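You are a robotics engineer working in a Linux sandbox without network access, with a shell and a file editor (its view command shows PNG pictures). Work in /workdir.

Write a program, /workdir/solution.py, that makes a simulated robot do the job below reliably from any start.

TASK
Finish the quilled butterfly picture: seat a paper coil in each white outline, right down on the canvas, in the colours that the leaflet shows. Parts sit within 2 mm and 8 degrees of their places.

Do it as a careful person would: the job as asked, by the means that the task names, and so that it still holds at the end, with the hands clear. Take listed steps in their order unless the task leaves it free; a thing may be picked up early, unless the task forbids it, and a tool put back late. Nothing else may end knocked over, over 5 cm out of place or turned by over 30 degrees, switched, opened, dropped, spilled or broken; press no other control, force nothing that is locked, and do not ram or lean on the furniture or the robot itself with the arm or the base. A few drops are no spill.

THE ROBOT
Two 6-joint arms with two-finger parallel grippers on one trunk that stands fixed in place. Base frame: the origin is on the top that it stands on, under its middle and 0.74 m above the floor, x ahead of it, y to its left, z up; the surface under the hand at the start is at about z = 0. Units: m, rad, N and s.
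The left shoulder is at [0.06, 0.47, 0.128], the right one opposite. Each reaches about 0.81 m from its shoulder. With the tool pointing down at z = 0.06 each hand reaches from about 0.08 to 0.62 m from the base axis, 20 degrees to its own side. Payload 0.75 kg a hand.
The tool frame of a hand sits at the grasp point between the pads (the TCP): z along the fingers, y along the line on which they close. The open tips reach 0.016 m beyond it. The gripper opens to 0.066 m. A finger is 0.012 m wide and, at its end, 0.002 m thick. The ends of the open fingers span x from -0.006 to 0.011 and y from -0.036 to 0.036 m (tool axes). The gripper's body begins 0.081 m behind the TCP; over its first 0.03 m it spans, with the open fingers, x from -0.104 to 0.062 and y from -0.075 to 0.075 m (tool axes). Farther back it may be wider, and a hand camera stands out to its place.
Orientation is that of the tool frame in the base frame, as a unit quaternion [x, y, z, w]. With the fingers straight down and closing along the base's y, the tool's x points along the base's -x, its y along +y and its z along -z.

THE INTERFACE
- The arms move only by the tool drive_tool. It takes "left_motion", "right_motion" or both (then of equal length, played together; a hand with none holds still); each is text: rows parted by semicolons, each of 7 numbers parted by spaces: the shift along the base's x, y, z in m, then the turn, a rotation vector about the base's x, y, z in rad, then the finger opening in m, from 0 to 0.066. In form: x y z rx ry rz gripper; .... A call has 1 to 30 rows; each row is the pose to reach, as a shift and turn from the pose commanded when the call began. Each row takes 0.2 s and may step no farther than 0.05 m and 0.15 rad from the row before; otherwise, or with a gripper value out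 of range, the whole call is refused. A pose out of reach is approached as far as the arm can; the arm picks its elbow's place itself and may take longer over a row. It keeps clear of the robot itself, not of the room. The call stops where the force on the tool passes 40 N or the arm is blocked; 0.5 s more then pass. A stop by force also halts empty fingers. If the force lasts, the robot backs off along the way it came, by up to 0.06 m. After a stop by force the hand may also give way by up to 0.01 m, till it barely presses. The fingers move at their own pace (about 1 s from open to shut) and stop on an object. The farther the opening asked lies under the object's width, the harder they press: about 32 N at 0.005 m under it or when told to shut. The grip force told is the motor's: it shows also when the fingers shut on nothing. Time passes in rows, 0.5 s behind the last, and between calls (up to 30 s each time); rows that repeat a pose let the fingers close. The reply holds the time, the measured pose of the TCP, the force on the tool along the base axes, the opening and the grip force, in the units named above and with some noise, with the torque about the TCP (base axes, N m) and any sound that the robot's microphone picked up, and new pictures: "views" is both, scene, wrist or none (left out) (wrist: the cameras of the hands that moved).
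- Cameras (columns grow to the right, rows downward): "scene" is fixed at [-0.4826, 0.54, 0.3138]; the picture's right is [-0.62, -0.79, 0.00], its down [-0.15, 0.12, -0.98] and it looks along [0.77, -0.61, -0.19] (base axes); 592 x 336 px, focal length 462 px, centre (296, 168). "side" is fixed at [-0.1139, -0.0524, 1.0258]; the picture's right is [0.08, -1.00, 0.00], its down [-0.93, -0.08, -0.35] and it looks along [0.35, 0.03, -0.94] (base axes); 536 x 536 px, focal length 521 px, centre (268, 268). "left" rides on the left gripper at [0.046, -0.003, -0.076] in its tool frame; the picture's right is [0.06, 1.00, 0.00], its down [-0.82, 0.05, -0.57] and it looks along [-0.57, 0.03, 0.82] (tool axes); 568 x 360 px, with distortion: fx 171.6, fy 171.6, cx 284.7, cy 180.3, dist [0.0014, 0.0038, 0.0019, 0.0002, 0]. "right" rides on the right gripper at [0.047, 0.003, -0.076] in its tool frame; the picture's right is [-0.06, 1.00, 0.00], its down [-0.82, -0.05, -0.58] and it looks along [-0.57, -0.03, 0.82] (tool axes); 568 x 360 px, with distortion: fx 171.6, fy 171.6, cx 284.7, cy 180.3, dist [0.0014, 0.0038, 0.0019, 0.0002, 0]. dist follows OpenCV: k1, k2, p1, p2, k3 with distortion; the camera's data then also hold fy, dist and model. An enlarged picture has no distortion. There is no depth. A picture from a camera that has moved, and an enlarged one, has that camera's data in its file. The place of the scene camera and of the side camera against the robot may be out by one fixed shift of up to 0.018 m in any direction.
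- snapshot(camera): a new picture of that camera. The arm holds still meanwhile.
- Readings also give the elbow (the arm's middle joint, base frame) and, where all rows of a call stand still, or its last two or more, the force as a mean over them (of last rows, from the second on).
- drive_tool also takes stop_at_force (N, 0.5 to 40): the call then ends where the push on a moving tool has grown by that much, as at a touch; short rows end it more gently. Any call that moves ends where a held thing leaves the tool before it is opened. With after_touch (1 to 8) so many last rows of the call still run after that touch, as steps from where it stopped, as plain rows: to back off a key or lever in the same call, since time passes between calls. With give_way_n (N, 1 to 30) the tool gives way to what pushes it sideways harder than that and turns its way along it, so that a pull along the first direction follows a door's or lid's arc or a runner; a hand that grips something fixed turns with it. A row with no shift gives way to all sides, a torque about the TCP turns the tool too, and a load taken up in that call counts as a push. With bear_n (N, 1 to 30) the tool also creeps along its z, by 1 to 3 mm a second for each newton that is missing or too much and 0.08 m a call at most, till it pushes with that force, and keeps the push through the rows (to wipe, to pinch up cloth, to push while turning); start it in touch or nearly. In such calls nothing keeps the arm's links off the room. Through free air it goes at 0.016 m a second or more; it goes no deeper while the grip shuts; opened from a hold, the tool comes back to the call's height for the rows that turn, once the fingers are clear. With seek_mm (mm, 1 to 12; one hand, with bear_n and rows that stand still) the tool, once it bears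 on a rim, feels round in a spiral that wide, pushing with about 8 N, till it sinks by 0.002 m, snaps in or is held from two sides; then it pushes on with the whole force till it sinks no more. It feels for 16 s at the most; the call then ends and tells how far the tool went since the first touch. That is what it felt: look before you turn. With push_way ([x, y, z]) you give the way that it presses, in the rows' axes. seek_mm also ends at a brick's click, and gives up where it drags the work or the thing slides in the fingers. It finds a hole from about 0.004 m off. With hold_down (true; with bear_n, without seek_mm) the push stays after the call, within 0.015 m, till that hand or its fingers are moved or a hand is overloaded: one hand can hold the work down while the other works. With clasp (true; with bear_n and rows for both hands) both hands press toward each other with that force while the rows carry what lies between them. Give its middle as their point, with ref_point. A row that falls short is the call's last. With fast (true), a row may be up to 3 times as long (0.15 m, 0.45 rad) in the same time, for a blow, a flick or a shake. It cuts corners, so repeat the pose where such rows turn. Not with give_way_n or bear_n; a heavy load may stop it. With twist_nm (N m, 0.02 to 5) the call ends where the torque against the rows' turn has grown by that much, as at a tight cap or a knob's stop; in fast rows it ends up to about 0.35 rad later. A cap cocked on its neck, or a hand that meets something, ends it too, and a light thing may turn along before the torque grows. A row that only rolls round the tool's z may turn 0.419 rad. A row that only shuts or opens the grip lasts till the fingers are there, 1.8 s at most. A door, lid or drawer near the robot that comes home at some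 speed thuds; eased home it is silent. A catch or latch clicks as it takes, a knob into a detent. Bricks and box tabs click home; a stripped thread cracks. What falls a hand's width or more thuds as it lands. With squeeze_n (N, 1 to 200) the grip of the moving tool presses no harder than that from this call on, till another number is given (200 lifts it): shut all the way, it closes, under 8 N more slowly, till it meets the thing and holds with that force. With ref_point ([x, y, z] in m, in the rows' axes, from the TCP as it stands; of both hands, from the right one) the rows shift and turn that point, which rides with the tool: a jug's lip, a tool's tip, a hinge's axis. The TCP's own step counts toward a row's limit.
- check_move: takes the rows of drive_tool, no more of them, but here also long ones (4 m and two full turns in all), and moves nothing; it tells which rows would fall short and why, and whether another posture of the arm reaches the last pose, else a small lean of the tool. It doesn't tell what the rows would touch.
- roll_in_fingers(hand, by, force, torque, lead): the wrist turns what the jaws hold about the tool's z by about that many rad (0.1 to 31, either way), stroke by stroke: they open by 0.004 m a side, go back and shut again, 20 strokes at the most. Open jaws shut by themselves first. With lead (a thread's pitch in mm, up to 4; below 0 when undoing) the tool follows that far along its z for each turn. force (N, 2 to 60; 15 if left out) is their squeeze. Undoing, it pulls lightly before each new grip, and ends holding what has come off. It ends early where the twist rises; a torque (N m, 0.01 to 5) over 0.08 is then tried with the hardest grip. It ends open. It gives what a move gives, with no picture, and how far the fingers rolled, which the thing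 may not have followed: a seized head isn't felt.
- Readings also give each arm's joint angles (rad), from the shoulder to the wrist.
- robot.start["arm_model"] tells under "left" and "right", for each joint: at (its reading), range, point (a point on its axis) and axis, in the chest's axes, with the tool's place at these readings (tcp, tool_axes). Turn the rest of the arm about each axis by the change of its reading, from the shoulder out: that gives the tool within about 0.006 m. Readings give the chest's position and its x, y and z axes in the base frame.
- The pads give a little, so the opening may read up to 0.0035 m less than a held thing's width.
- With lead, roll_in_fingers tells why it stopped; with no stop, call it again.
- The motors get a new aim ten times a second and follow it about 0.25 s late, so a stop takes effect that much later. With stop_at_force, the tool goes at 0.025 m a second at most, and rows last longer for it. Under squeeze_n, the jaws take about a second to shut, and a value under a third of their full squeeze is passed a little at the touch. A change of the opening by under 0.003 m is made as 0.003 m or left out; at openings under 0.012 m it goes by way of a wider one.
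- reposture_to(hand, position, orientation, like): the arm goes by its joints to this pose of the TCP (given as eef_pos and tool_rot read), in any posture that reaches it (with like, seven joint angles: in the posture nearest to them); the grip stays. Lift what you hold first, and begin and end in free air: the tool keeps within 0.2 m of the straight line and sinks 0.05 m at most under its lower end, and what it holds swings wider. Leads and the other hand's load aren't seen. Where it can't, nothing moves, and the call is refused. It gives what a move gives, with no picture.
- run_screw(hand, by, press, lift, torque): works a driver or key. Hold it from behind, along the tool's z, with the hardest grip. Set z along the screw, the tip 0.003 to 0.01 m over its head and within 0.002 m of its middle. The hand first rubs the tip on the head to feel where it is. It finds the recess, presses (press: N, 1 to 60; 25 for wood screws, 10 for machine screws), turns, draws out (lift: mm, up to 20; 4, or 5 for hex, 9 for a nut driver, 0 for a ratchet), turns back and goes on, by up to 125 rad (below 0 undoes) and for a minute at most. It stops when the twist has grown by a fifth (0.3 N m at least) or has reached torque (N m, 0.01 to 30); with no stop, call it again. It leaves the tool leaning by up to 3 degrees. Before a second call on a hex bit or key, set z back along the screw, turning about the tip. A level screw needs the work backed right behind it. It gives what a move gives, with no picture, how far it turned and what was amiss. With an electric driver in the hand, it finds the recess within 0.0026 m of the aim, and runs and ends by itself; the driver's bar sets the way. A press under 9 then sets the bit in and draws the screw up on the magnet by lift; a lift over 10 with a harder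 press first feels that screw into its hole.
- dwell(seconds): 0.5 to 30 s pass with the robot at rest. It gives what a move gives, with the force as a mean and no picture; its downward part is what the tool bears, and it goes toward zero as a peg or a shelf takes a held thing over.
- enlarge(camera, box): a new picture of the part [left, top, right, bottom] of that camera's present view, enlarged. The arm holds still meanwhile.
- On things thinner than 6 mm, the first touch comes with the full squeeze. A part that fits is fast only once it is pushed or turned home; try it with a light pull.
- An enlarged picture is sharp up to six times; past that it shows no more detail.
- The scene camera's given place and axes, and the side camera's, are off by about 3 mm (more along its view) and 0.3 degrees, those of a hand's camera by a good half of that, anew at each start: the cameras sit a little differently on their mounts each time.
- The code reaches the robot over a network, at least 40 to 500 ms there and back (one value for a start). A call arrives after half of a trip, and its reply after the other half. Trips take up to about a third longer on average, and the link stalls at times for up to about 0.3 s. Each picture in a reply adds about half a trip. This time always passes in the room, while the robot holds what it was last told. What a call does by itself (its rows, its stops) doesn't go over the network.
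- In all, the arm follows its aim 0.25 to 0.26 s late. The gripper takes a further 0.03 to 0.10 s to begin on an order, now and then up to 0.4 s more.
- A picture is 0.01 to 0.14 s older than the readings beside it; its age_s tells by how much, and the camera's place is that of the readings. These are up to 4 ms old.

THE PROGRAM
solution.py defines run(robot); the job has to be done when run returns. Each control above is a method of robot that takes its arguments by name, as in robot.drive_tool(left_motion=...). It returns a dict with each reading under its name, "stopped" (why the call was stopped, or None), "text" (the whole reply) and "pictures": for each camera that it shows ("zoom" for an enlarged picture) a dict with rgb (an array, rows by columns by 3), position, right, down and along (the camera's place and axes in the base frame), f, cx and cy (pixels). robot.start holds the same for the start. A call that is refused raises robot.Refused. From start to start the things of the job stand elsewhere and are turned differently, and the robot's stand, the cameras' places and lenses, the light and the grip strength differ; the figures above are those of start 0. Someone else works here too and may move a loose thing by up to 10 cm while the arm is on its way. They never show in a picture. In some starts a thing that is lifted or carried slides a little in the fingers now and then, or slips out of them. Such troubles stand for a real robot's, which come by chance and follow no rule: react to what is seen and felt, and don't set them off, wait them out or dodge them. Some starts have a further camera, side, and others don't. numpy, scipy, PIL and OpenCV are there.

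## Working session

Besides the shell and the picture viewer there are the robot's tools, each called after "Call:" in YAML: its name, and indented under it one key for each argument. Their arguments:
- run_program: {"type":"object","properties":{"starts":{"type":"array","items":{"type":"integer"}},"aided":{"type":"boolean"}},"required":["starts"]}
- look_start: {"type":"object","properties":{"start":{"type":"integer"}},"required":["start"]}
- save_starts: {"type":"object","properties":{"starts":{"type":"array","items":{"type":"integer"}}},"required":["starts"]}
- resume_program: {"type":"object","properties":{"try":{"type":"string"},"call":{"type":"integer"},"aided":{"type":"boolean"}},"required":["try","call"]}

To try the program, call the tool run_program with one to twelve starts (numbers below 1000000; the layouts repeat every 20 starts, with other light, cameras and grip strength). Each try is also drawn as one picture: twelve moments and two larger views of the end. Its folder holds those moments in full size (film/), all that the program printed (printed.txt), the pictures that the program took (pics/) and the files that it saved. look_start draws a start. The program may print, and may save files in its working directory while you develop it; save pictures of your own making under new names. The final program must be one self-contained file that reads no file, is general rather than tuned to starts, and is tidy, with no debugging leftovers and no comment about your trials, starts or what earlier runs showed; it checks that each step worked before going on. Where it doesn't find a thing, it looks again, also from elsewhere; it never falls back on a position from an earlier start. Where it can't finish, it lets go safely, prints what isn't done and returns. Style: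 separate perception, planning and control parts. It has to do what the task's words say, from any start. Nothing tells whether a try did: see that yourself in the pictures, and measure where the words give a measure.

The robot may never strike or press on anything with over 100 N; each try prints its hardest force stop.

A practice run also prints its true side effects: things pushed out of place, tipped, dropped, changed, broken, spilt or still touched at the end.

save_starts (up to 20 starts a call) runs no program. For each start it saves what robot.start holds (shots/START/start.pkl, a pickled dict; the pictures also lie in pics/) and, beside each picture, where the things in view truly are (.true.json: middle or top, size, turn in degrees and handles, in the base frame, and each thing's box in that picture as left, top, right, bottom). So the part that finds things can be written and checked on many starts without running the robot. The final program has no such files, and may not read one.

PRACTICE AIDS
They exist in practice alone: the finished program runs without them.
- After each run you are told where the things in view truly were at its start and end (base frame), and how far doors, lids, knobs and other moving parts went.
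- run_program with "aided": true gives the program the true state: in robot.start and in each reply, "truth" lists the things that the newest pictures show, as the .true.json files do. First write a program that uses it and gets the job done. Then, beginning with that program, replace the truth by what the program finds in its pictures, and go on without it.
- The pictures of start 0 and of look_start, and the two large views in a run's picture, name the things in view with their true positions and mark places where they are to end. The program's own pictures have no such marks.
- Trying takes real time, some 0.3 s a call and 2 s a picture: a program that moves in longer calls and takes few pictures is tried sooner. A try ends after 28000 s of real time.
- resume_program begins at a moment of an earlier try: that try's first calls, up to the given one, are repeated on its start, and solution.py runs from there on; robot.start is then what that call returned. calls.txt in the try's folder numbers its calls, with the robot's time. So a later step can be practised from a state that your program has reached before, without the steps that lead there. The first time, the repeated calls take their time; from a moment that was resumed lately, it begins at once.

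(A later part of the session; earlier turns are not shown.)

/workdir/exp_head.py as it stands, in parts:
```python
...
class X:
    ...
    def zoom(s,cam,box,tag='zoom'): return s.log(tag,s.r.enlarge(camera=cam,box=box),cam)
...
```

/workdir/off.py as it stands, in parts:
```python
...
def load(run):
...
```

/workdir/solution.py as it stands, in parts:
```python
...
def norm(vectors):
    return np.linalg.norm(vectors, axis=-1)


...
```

View /workdir/v/col.png

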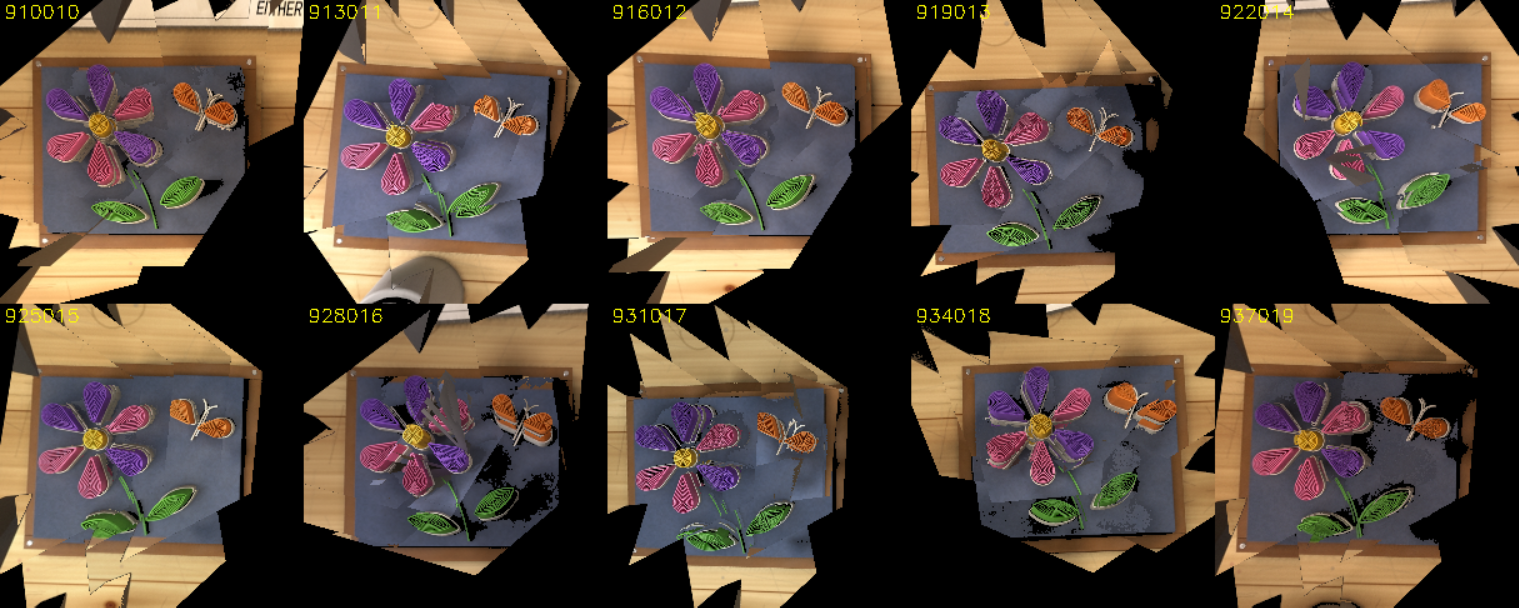

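Call:
run_program:
  starts: [940020,943041,946062,949083,952104,955125,958146,961167,964188,967209]

```text
start 940020: the program ran to its end; ended at 504 s after 359 calls; force stops 0; side effects: none; picture: runs/056_start940020/film.png
truly, at the start (base frame, m): round coil middle [0.237, 0.167, 0.008], turned 118.0 degrees; petal coil middle [0.256, 0.286, 0.008], turned 100.0 degrees; petal coil middle [0.184, 0.288, 0.008], turned -119.0 degrees; petal coil middle [0.047, -0.233, 0.008], turned -14.0 degrees; petal coil middle [0.186, 0.165, 0.008], turned 78.0 degrees; petal coil middle [0.206, -0.303, 0.008], turned 108.0 degrees; petal coil middle [0.246, 0.226, 0.008], turned 13.0 degrees; leaf coil middle [0.321, -0.228, 0.008], turned 139.0 degrees; leaf coil middle [0.421, -0.365, 0.008], turned -98.0 degrees; wing coil middle [0.148, -0.245, 0.008], turned 134.0 degrees; wing coil middle [0.135, -0.35, 0.008], turned 63.0 degrees; outlined canvas middle [0.23, -0.03, 0.011], turned -90.0 degrees; leaflet middle [0.531, -0.031, 0.133], turned -86.0 degrees; dye tub middle [0.66, 0.27, 0.027], turned -105.0 degrees; quilling class sign middle [0.63, 0.42, 0.036], turned -74.0 degrees
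truly, at the end (base frame, m): round coil middle [0.252, 0.012, 0.025], turned 28.0 degrees; petal coil middle [0.21, 0.011, 0.025], turned -180.0 degrees; petal coil middle [0.273, 0.049, 0.025], turned 60.0 degrees; petal coil middle [0.23, -0.025, 0.025], turned -119.0 degrees; petal coil middle [0.272, -0.024, 0.025], turned -60.0 degrees; petal coil middle [0.231, 0.048, 0.025], turned 120.0 degrees; petal coil middle [0.294, 0.012, 0.025], turned 0.0 degrees; leaf coil middle [0.154, -0.005, 0.025], turned 80.0 degrees; leaf coil middle [0.178, -0.076, 0.025], turned 125.0 degrees; wing coil middle [0.266, -0.122, 0.025], turned -90.0 degrees; wing coil middle [0.283, -0.086, 0.025], turned 40.0 degrees; ribbon reel middle [0.575, -0.59, 0.011], turned -90.0 degrees; varnish tub middle [0.63, -0.49, 0.04], turned -90.0 degrees; quilling class sign middle [0.63, 0.42, 0.036], turned -74.0 degrees; dye tub middle [0.585, 0.605, 0.027], turned -60.0 degrees; dye tub middle [0.625, 0.55, 0.027], turned -100.0 degrees

start 943041: the program ran to its end; ended at 493 s after 344 calls; force stops 0; side effects: none; picture: runs/056_start943041/film.png
truly, at the start (base frame, m): round coil middle [0.26, 0.214, 0.008], turned -163.0 degrees; petal coil middle [0.43, 0.324, 0.008], turned 156.0 degrees; petal coil middle [0.271, 0.338, 0.008], turned 109.0 degrees; petal coil middle [0.107, -0.221, 0.008], turned 42.0 degrees; petal coil middle [0.152, 0.255, 0.008], turned -92.0 degrees; petal coil middle [0.228, -0.362, 0.008], turned 21.0 degrees; petal coil middle [0.376, 0.205, 0.008], turned -134.0 degrees; leaf coil middle [0.245, -0.239, 0.008], turned -147.0 degrees; leaf coil middle [0.289, -0.361, 0.008], turned 85.0 degrees; wing coil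 middle [0.328, -0.207, 0.008], turned -174.0 degrees; wing coil middle [0.013, -0.241, 0.008], turned 10.0 degrees; leaflet middle [0.543, -0.092, 0.133], turned -87.0 degrees; outlined canvas middle [0.23, -0.03, 0.011], turned -90.0 degrees
truly, at the end (base frame, m): round coil middle [0.252, 0.011, 0.025], turned 106.0 degrees; petal coil middle [0.21, 0.011, 0.025], turned -179.0 degrees; petal coil middle [0.295, 0.011, 0.025], turned 0.0 degrees; petal coil middle [0.232, -0.025, 0.025], turned -120.0 degrees; petal coil middle [0.273, -0.025, 0.025], turned -60.0 degrees; petal coil middle [0.232, 0.048, 0.025], turned 120.0 degrees; petal coil middle [0.273, 0.047, 0.025], turned 60.0 degrees; leaf coil middle [0.178, -0.077, 0.025], turned 125.0 degrees; leaf coil middle [0.156, -0.006, 0.025], turned -100.0 degrees; wing coil middle [0.283, -0.088, 0.025], turned 40.0 degrees; wing coil middle [0.267, -0.123, 0.025], turned -90.0 degrees; varnish tub middle [0.63, -0.49, 0.04], turned -90.0 degrees; ribbon reel middle [0.575, -0.59, 0.011], turned -90.0 degrees; quilling class sign middle [0.63, 0.42, 0.036], turned -74.0 degrees; dye tub middle [0.585, 0.605, 0.027], turned -60.0 degrees; ribbon reel middle [0.65, -0.39, 0.011], turned -90.0 degrees

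start 946062: the program ran to its end; ended at 364 s after 289 calls; force stops 0; side effects: none; picture: runs/056_start946062/film.png
truly, at the start (base frame, m): round coil middle [0.201, 0.142, 0.008], turned -11.0 degrees; petal coil middle [0.42, 0.323, 0.008], turned 89.0 degrees; petal coil middle [0.401, 0.211, 0.008], turned 77.0 degrees; petal coil middle [0.158, -0.15, 0.008], turned 67.0 degrees; petal coil middle [0.357, 0.339, 0.008], turned -91.0 degrees; petal coil middle [0.37, -0.294, 0.008], turned -94.0 degrees; petal coil middle [0.357, 0.149, 0.008], turned 180.0 degrees; leaf coil middle [0.453, -0.223, 0.008], turned 29.0 degrees; leaf coil middle [0.354, -0.383, 0.008], turned -20.0 degrees; wing coil middle [0.248, -0.206, 0.008], turned -176.0 degrees; wing coil middle [0.279, -0.403, 0.008], turned -64.0 degrees; outlined canvas middle [0.33, -0.03, 0.011], turned -90.0 degrees; leaflet middle [0.651, -0.027, 0.133], turned -83.0 degrees
truly, at the end (base frame, m): round coil middle [0.352, 0.012, 0.025], turned -102.0 degrees; petal coil middle [0.31, 0.012, 0.025], turned -180.0 degrees; petal coil middle [0.332, -0.024, 0.025], turned -120.0 degrees; petal coil middle [0.394, 0.013, 0.025], turned 0.0 degrees; petal coil middle [0.331, 0.049, 0.025], turned 120.0 degrees; petal coil middle [0.373, -0.024, 0.025], turned -60.0 degrees; petal coil middle [0.373, 0.048, 0.025], turned 60.0 degrees; leaf coil middle [0.255, -0.005, 0.025], turned 80.0 degrees; leaf coil middle [0.278, -0.077, 0.025], turned 125.0 degrees; wing coil middle [0.382, -0.087, 0.025], turned 40.0 degrees; wing coil middle [0.366, -0.122, 0.025], turned -90.0 degrees; outlined canvas middle [0.33, -0.03, 0.011], turned -90.0 degrees

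start 949083: the program ran to its end; ended at 422 s after 284 calls; force stops 0; side effects: none; picture: runs/056_start949083/film.png
truly, at the start (base frame, m): round coil middle [0.183, 0.195, 0.008], turned -7.0 degrees; petal coil middle [0.402, 0.251, 0.008], turned 3.0 degrees; petal coil middle [0.296, 0.334, 0.008], turned -133.0 degrees; petal coil middle [0.25, -0.192, 0.008], turned 91.0 degrees; petal coil middle [0.098, 0.188, 0.008], turned 58.0 degrees; petal coil middle [0.198, -0.271, 0.008], turned -69.0 degrees; petal coil middle [0.482, 0.113, 0.008], turned 85.0 degrees; leaf coil middle [0.47, -0.23, 0.008], turned -143.0 degrees; leaf coil middle [0.403, -0.388, 0.008], turned 130.0 degrees; wing coil middle [0.367, -0.172, 0.008], turned 161.0 degrees; wing coil middle [0.099, -0.22, 0.008], turned 34.0 degrees; outlined canvas middle [0.28, 0.02, 0.011], turned -90.0 degrees; leaflet middle [0.621, -0.04, 0.133], turned -90.0 degrees; dye tub middle [0.71, 0.32, 0.027], turned -105.0 degrees; quilling class sign middle [0.68, 0.47, 0.036], turned -74.0 degrees; dye tub middle [0.675, 0.6, 0.027], turned -100.0 degrees
truly, at the end (base frame, m): round coil middle [0.302, 0.062, 0.025], turned -98.0 degrees; petal coil middle [0.261, 0.062, 0.025], turned -180.0 degrees; petal coil middle [0.323, 0.098, 0.025], turned 60.0 degrees; petal coil middle [0.281, 0.026, 0.025], turned -120.0 degrees; petal coil middle [0.281, 0.098, 0.025], turned 120.0 degrees; petal coil middle [0.323, 0.026, 0.025], turned -60.0 degrees; petal coil middle [0.344, 0.061, 0.025], turned 0.0 degrees; leaf coil middle [0.206, 0.045, 0.025], turned -100.0 degrees; leaf coil middle [0.228, -0.026, 0.025], turned -55.0 degrees; wing coil middle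 [0.333, -0.037, 0.025], turned 40.0 degrees; wing coil middle [0.317, -0.072, 0.025], turned -90.0 degrees; ribbon reel middle [0.625, -0.54, 0.011], turned -90.0 degrees; ribbon reel middle [0.61, -0.61, 0.011], turned -90.0 degrees; varnish tub middle [0.68, -0.44, 0.04], turned -90.0 degrees; quilling class sign middle [0.68, 0.47, 0.036], turned -74.0 degrees; outlined canvas middle [0.28, 0.02, 0.011], turned -90.0 degrees

start 952104: the program ran to its end; ended at 524 s after 312 calls; force stops 0; side effects: none; picture: runs/056_start952104/film.png
truly, at the start (base frame, m): round coil middle [0.176, 0.19, 0.008], turned 42.0 degrees; petal coil middle [0.39, 0.302, 0.008], turned 168.0 degrees; petal coil middle [0.356, 0.235, 0.008], turned 140.0 degrees; petal coil middle [0.262, -0.212, 0.008], turned 41.0 degrees; petal coil middle [0.065, 0.299, 0.008], turned 27.0 degrees; petal coil middle [0.426, -0.2, 0.008], turned -22.0 degrees; petal coil middle [0.452, 0.152, 0.008], turned 172.0 degrees; leaf coil middle [0.339, -0.208, 0.008], turned -170.0 degrees; leaf coil middle [0.433, -0.309, 0.008], turned -60.0 degrees; wing coil middle [0.215, -0.152, 0.008], turned 6.0 degrees; wing coil middle [0.194, -0.224, 0.008], turned 148.0 degrees; outlined canvas middle [0.28, 0.02, 0.011], turned -90.0 degrees; leaflet middle [0.622, 0.038, 0.133], turned -84.0 degrees; dye tub middle [0.71, 0.32, 0.027], turned -105.0 degrees; quilling class sign middle [0.68, 0.47, 0.036], turned -74.0 degrees
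truly, at the end (base frame, m): round coil middle [0.302, 0.062, 0.025], turned -48.0 degrees; petal coil middle [0.281, 0.098, 0.025], turned 120.0 degrees; petal coil middle [0.344, 0.062, 0.025], turned 0.0 degrees; petal coil middle [0.282, 0.026, 0.025], turned -120.0 degrees; petal coil middle [0.261, 0.062, 0.025], turned -180.0 degrees; petal coil middle [0.323, 0.026, 0.025], turned -60.0 degrees; petal coil middle [0.323, 0.098, 0.025], turned 60.0 degrees; leaf coil middle [0.205, 0.045, 0.025], turned -100.0 degrees; leaf coil middle [0.228, -0.026, 0.025], turned 125.0 degrees; wing coil middle [0.333, -0.037, 0.025], turned 40.0 degrees; wing coil middle [0.315, -0.073, 0.025], turned -90.0 degrees; ribbon reel middle [0.625, -0.54, 0.011], turned -90.0 degrees; ribbon reel middle [0.61, -0.61, 0.011], turned -90.0 degrees; varnish tub middle [0.68, -0.44, 0.04], turned -90.0 degrees

start 955125: the program ran to its end; ended at 488 s after 366 calls; force stops 0; side effects: none; picture: runs/056_start955125/film.png
truly, at the start (base frame, m): round coil middle [0.236, 0.127, 0.008], turned 171.0 degrees; petal coil middle [0.332, 0.318, 0.008], turned 31.0 degrees; petal coil middle [0.14, 0.307, 0.008], turned -27.0 degrees; petal coil middle [0.039, -0.211, 0.008], turned -137.0 degrees; petal coil middle [0.009, 0.123, 0.008], turned -85.0 degrees; petal coil middle [0.11, -0.345, 0.008], turned -129.0 degrees; petal coil middle [0.314, 0.15, 0.008], turned 93.0 degrees; leaf coil middle [0.36, -0.219, 0.008], turned -73.0 degrees; leaf coil middle [0.258, -0.349, 0.008], turned 49.0 degrees; wing coil middle [0.149, -0.201, 0.008], turned 149.0 degrees; wing coil middle [0.177, -0.404, 0.008], turned 60.0 degrees; leaflet middle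 [0.528, -0.051, 0.133], turned -81.0 degrees; outlined canvas middle [0.18, -0.03, 0.011], turned -90.0 degrees; ribbon reel middle [0.6, -0.39, 0.011], turned -90.0 degrees; varnish tub middle [0.58, -0.49, 0.04], turned -90.0 degrees
truly, at the end (base frame, m): round coil middle [0.201, 0.013, 0.025], turned 82.0 degrees; petal coil middle [0.222, -0.023, 0.025], turned -60.0 degrees; petal coil middle [0.243, 0.013, 0.025], turned 0.0 degrees; petal coil middle [0.18, -0.024, 0.025], turned -120.0 degrees; petal coil middle [0.181, 0.049, 0.025], turned 120.0 degrees; petal coil middle [0.16, 0.013, 0.025], turned -180.0 degrees; petal coil middle [0.222, 0.048, 0.025], turned 60.0 degrees; leaf coil middle [0.127, -0.076, 0.025], turned 125.0 degrees; leaf coil middle [0.104, -0.004, 0.025], turned 80.0 degrees; wing coil middle [0.232, -0.086, 0.025], turned 40.0 degrees; wing coil middle [0.215, -0.122, 0.025], turned -90.0 degrees; quilling class sign middle [0.58, 0.42, 0.036], turned -74.0 degrees; varnish tub middle [0.58, -0.49, 0.04], turned -90.0 degrees; ribbon reel middle [0.525, -0.59, 0.011], turned -90.0 degrees; ribbon reel middle [0.6, -0.39, 0.011], turned -90.0 degrees; dye tub middle [0.61, 0.27, 0.027], turned -105.0 degrees

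start 958146: the program ran to its end; ended at 461 s after 319 calls; force stops 0; side effects: none; picture: runs/056_start958146/film.png
truly, at the start (base frame, m): round coil middle [0.191, 0.278, 0.008], turned -173.0 degrees; petal coil middle [0.485, 0.422, 0.008], turned 67.0 degrees; petal coil middle [0.346, 0.4, 0.008], turned -44.0 degrees; petal coil middle [0.182, -0.127, 0.008], turned 154.0 degrees; petal coil middle [0.114, 0.256, 0.008], turned 78.0 degrees; petal coil middle [0.331, -0.192, 0.008], turned -58.0 degrees; petal coil middle [0.518, 0.309, 0.008], turned -28.0 degrees; leaf coil middle [0.517, -0.008, 0.008], turned -72.0 degrees; leaf coil middle [0.432, -0.137, 0.008], turned -171.0 degrees; wing coil middle [0.299, -0.101, 0.008], turned -162.0 degrees; wing coil middle [0.171, -0.276, 0.008], turned 9.0 degrees; outlined canvas middle [0.33, 0.07, 0.011], turned -90.0 degrees; leaflet middle [0.674, -0.029, 0.133], turned -84.0 degrees
truly, at the end (base frame, m): round coil middle [0.353, 0.112, 0.025], turned 98.0 degrees; petal coil middle [0.374, 0.076, 0.025], turned -60.0 degrees; petal coil middle [0.395, 0.111, 0.025], turned 1.0 degrees; petal coil middle [0.331, 0.075, 0.025], turned -120.0 degrees; petal coil middle [0.332, 0.149, 0.025], turned 120.0 degrees; petal coil middle [0.31, 0.112, 0.025], turned -179.0 degrees; petal coil middle [0.373, 0.148, 0.025], turned 60.0 degrees; leaf coil middle [0.255, 0.095, 0.025], turned 80.0 degrees; leaf coil middle [0.278, 0.024, 0.025], turned 125.0 degrees; wing coil middle [0.366, -0.023, 0.025], turned -90.0 degrees; wing coil middle [0.383, 0.012, 0.025], turned 40.0 degrees; outlined canvas middle [0.33, 0.07, 0.011], turned -90.0 degrees; ribbon reel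 middle [0.675, -0.49, 0.011], turned -90.0 degrees; ribbon reel middle [0.66, -0.56, 0.011], turned -90.0 degrees

start 961167: the program ran to its end; ended at 559 s after 343 calls; force stops 0; side effects: none; picture: runs/056_start961167/film.png
truly, at the start (base frame, m): round coil middle [0.208, 0.171, 0.008], turned -116.0 degrees; petal coil middle [0.443, 0.219, 0.008], turned 178.0 degrees; petal coil middle [0.344, 0.304, 0.008], turned -172.0 degrees; petal coil middle [0.017, -0.2, 0.008], turned 117.0 degrees; petal coil middle [0.322, 0.164, 0.008], turned 1.0 degrees; petal coil middle [0.257, -0.435, 0.008], turned -18.0 degrees; petal coil middle [0.348, 0.243, 0.008], turned -13.0 degrees; leaf coil middle [0.292, -0.228, 0.008], turned 149.0 degrees; leaf coil middle [0.228, -0.322, 0.008], turned 0.0 degrees; wing coil middle [0.213, -0.253, 0.008], turned -69.0 degrees; wing coil middle [0.026, -0.327, 0.008], turned 22.0 degrees; leaflet middle [0.55, -0.11, 0.133], turned -101.0 degrees; outlined canvas middle [0.23, -0.03, 0.011], turned -90.0 degrees; dye tub middle [0.66, 0.27, 0.027], turned -105.0 degrees
truly, at the end (base frame, m): round coil middle [0.253, 0.013, 0.025], turned 155.0 degrees; petal coil middle [0.273, -0.024, 0.025], turned -60.0 degrees; petal coil middle [0.273, 0.049, 0.025], turned 60.0 degrees; petal coil middle [0.232, -0.023, 0.025], turned -120.0 degrees; petal coil middle [0.232, 0.049, 0.025], turned 120.0 degrees; petal coil middle [0.211, 0.013, 0.025], turned -180.0 degrees; petal coil middle [0.294, 0.013, 0.025], turned 0.0 degrees; leaf coil middle [0.155, -0.005, 0.025], turned 79.0 degrees; leaf coil middle [0.179, -0.076, 0.025], turned 125.0 degrees; wing coil middle [0.283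, -0.086, 0.025], turned 40.0 degrees; wing coil middle [0.266, -0.122, 0.025], turned -90.0 degrees; ribbon reel middle [0.575, -0.59, 0.011], turned -90.0 degrees; varnish tub middle [0.63, -0.49, 0.04], turned -90.0 degrees; quilling class sign middle [0.63, 0.42, 0.036], turned -74.0 degrees; dye tub middle [0.585, 0.605, 0.027], turned -60.0 degrees; dye tub middle [0.625, 0.55, 0.027], turned -100.0 degrees

start 964188: the program ran to its end; ended at 554 s after 353 calls; force stops 0; side effects: none; picture: runs/056_start964188/film.png
truly, at the start (base frame, m): round coil middle [0.366, 0.119, 0.008], turned 112.0 degrees; petal coil middle [0.541, 0.171, 0.008], turned 34.0 degrees; petal coil middle [0.302, 0.113, 0.008], turned 60.0 degrees; petal coil middle [0.212, -0.257, 0.008], turned -8.0 degrees; petal coil middle [0.294, 0.186, 0.008], turned 133.0 degrees; petal coil middle [0.342, -0.519, 0.008], turned 39.0 degrees; petal coil middle [0.521, 0.064, 0.008], turned -91.0 degrees; leaf coil middle [0.497, -0.194, 0.008], turned 2.0 degrees; leaf coil middle [0.49, -0.303, 0.008], turned 141.0 degrees; wing coil middle [0.393, -0.332, 0.008], turned 114.0 degrees; wing coil middle [0.28, -0.334, 0.008], turned -20.0 degrees; outlined canvas middle [0.33, -0.08, 0.011], turned -90.0 degrees; leaflet middle [0.671, -0.102, 0.133], turned -93.0 degrees
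truly, at the end (base frame, m): round coil middle [0.352, -0.038, 0.025], turned -116.0 degrees; petal coil middle [0.331, -0.001, 0.025], turned 121.0 degrees; petal coil middle [0.373, -0.001, 0.025], turned 60.0 degrees; petal coil middle [0.394, -0.038, 0.025], turned 0.0 degrees; petal coil middle [0.311, -0.038, 0.025], turned -179.0 degrees; petal coil middle [0.373, -0.074, 0.025], turned -60.0 degrees; petal coil middle [0.332, -0.075, 0.025], turned -120.0 degrees; leaf coil middle [0.279, -0.127, 0.025], turned -55.0 degrees; leaf coil middle [0.256, -0.054, 0.025], turned 80.0 degrees; wing coil middle [0.384, -0.136, 0.025], turned 40.0 degrees; wing coil middle [0.366, -0.173, 0.025], turned -90.0 degrees; outlined canvas middle [0.331, -0.08, 0.011], turned -90.0 degrees

start 967209: the program ran to its end; ended at 406 s after 341 calls; force stops 0; side effects: none; picture: runs/056_start967209/film.png
truly, at the start (base frame, m): round coil middle [0.128, 0.158, 0.008], turned -100.0 degrees; petal coil middle [0.376, 0.282, 0.008], turned 135.0 degrees; petal coil middle [0.307, 0.253, 0.008], turned 33.0 degrees; petal coil middle [0.184, -0.227, 0.008], turned 108.0 degrees; petal coil middle [0.236, 0.264, 0.008], turned -71.0 degrees; petal coil middle [0.222, -0.391, 0.008], turned 73.0 degrees; petal coil middle [0.346, 0.178, 0.008], turned 82.0 degrees; leaf coil middle [0.403, -0.191, 0.008], turned -137.0 degrees; leaf coil middle [0.317, -0.36, 0.008], turned 76.0 degrees; wing coil middle [0.346, -0.264, 0.008], turned 89.0 degrees; wing coil middle [0.003, -0.133, 0.008], turned 8.0 degrees; outlined canvas middle [0.23, -0.03, 0.011], turned -90.0 degrees; leaflet middle [0.575, -0.043, 0.133], turned -96.0 degrees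; dye tub middle [0.66, 0.27, 0.027], turned -105.0 degrees
truly, at the end (base frame, m): round coil middle [0.252, 0.011, 0.025], turned 171.0 degrees; petal coil middle [0.231, 0.048, 0.025], turned 120.0 degrees; petal coil middle [0.273, 0.047, 0.025], turned 60.0 degrees; petal coil middle [0.231, -0.024, 0.025], turned -120.0 degrees; petal coil middle [0.273, -0.025, 0.025], turned -60.0 degrees; petal coil middle [0.211, 0.012, 0.025], turned -180.0 degrees; petal coil middle [0.294, 0.011, 0.025], turned 0.0 degrees; leaf coil middle [0.155, -0.006, 0.025], turned -100.0 degrees; leaf coil middle [0.178, -0.077, 0.025], turned -55.0 degrees; wing coil middle [0.283, -0.088, 0.025], turned 40.0 degrees; wing coil middle [0.267, -0.123, 0.025], turned -90.0 degrees; quilling class sign middle [0.63, 0.42, 0.036], turned -74.0 degrees; ribbon reel middle [0.575, -0.59, 0.011], turned -90.0 degrees; varnish tub middle [0.63, -0.49, 0.04], turned -90.0 degrees; dye tub middle [0.585, 0.605, 0.027], turned -60.0 degrees; dye tub middle [0.625, 0.55, 0.027], turned -100.0 degrees
```

```bash
cd /workdir; ls runs/056_start940020; cat runs/05[56]_*/printed.txt | wc -c; python3 /tmp/col2.py runs/056_*; python3 - <<'EOF'
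import glob,json,cv2,numpy as np
ims=[]
for run in sorted(glob.glob('runs/05[56]_*')):
    F=[f for f in sorted(glob.glob(run+'/pics/*zoom.png'))[:9]]
    # the leaflet view: the last early one whose middle ray is flattest
    def down(f):
        d=json.load(open(f[:-4]+'.json'));r=np.array(d['along'])+np.array(d['right'])*(284-d['cx'])/d['f']+np.array(d['down'])*(180-d['cy'])/d['f'];return -r[2]/np.linalg.norm(r)
    L=[f for f in F if (cv2.imread(f).min(2)>150).mean()>.04 and down(f)<.8] or [min(F,key=down)]
    im=cv2.resize(cv2.rotate(cv2.imread(L[-1]),cv2.ROTATE_180)[60:,90:480],(300,230),interpolation=cv2.INTER_AREA)
    cv2.putText(im,run.split('start')[1],(3,14),0,.5,(0,255,255),1);ims.append(im)
cv2.imwrite('v/leaf20.png',np.vstack([np.hstack(ims[i:i+5]) for i in range(0,20,5)]))
EOF
for r in 053_start843003:243 053_start845005:107 054_start850000:210; do echo $r; grep -A5 "===== ${r#*:} " runs/${r%:*}/trace.txt | cut -c1-130; done; grep -c "DROP" runs/05[34]_*/trace.txt | grep -v ":0"; md5sum solution.py
```

```text
calls.txt
film
film.png
pics
printed.txt
solution.py
0
053_start843003:243
===== 243 left petal purple cost 0.16 2 [482.19 124.08   0.08  -0.    -0.   -94.94] [   0.14   -0.     25.37 -179.49    0.     13.
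    246 spiral 0.93 [-0.74 -0.22 -1.09 -0.37  0.02 -0.37]
    248 spiral 0.00 False
    248 spiral 0.00 False
    248 spiral 0.00 False
===== 250 left petal purple cost 0.00 2 [ 447.22  204.85    0.08   -0.     -0.   -102.3 ] [  1.    0.   24.5   0.  180.    0. ]
053_start845005:107
===== 107 left petal purple cost 0.00 3 [149.72 303.5    0.89   0.     0.   153.57] [  1.    0.   24.5   0.  180.    0. ]
    109 spiral 0.00 False
    109 spiral 0.00 False
    109 spiral 0.00 False
===== 112 right wing orange cost 0.00 7 [ 148.58 -201.27    0.89    0.      0.    -31.75] [  -1.     0.    24.5 -180.     0.     0
    116 spiral 0.94 [-1.91  2.25  1.08 -0.24 -0.15  0.98]
054_start850000:210
===== 210 right wing orange cost 0.45 7 [ 135.84 -342.95    0.34   -0.     -0.   -119.2 ] [ -3.24   0.    25.26 177.98  -0.    26.
    212 spiral 0.00 False
    212 spiral 0.00 False
    212 spiral 0.00 False
===== 214 right wing orange cost 0.00 7 [ 204.84 -278.23    0.34   -0.     -0.   -104.75] [  -1.     0.    24.5 -180.     0.     0
    216 spiral 0.94 [-0.17 -0.76  1.3  -0.22  0.23 -0.58]
f7e0515265a931fde46d286c3330fd5a  solution.py
```

View /workdir/v/col.png

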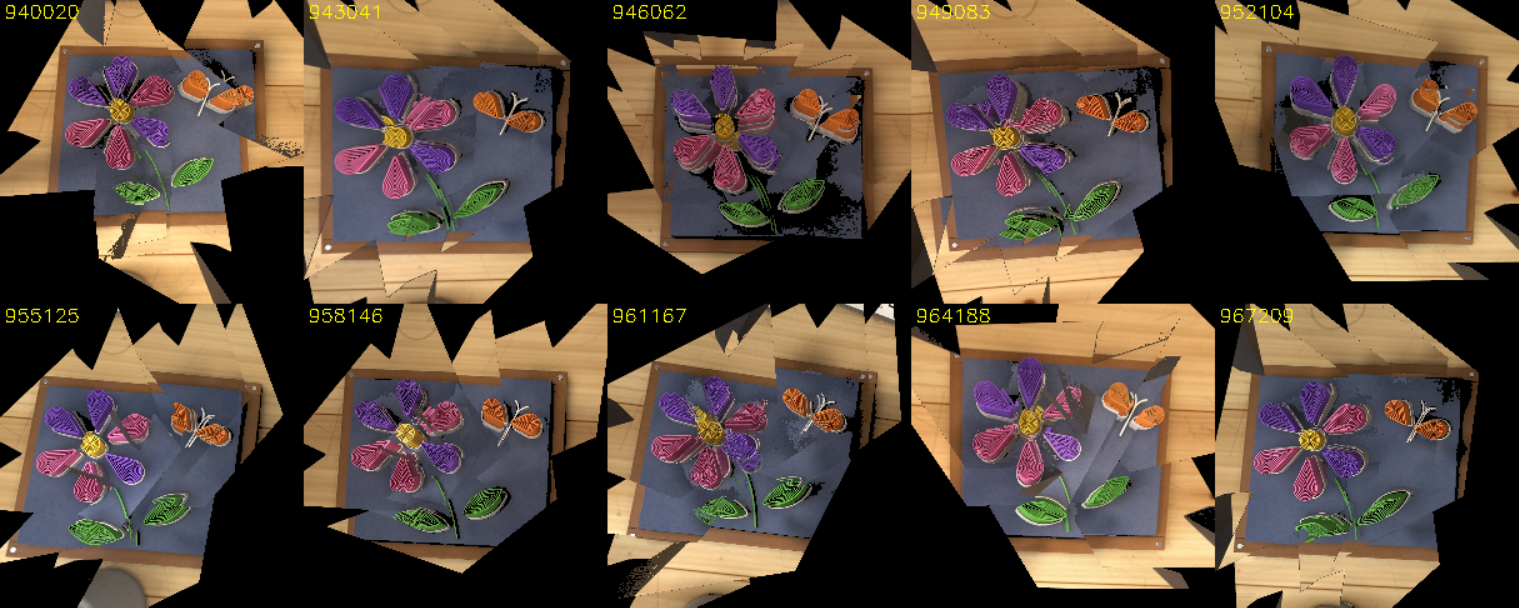

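View /workdir/v/leaf20.png

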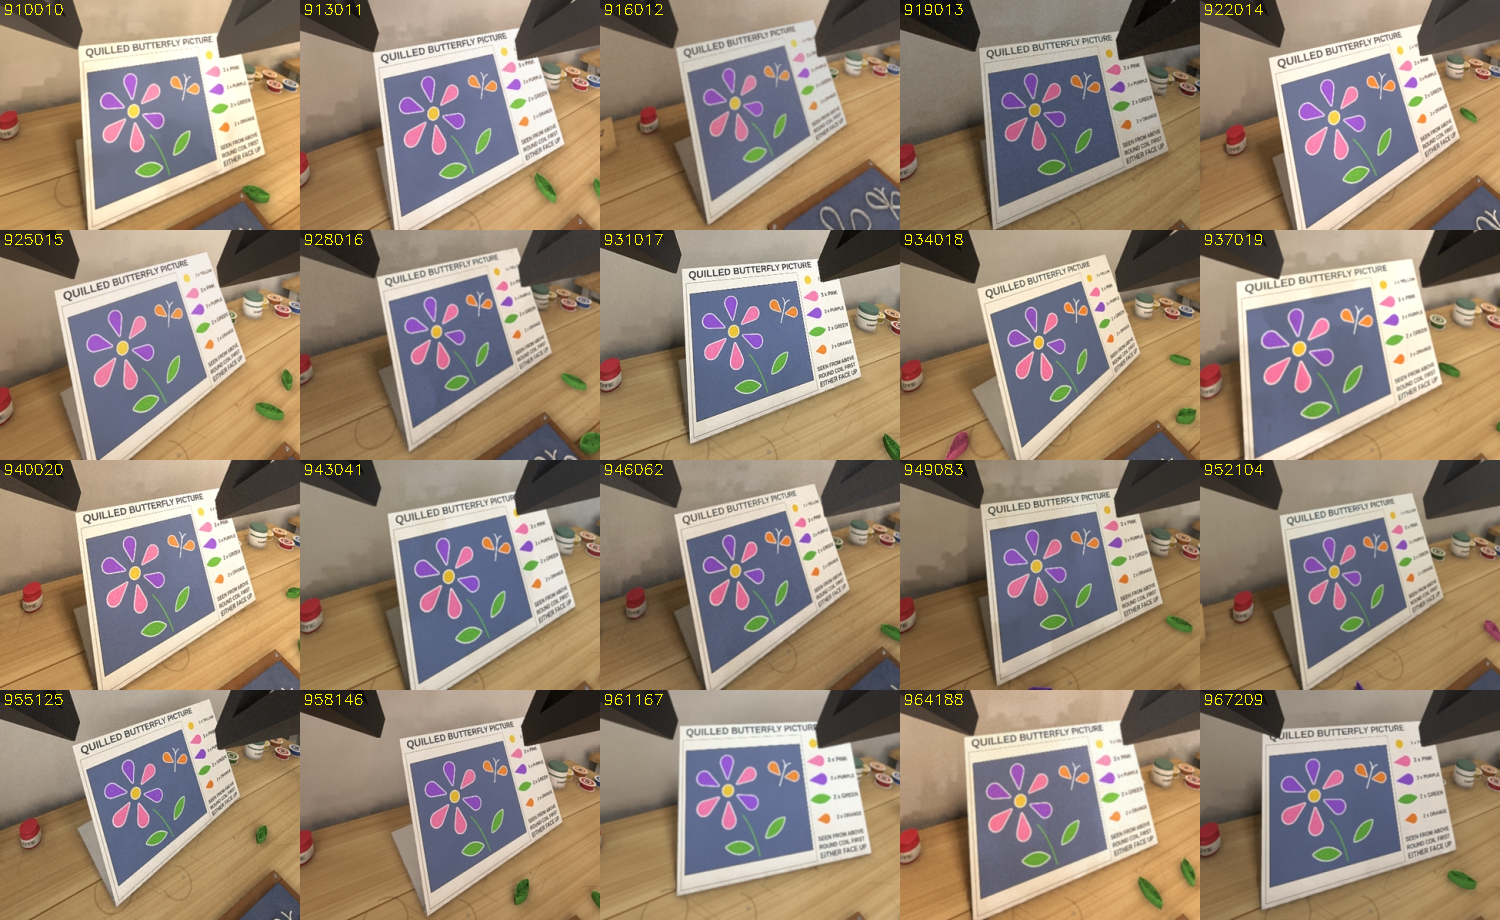

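```bash
cd /workdir; cmp solution.py runs/055_start910010/solution.py && cmp solution.py runs/056_start967209/solution.py && echo same
```

```text
same
```

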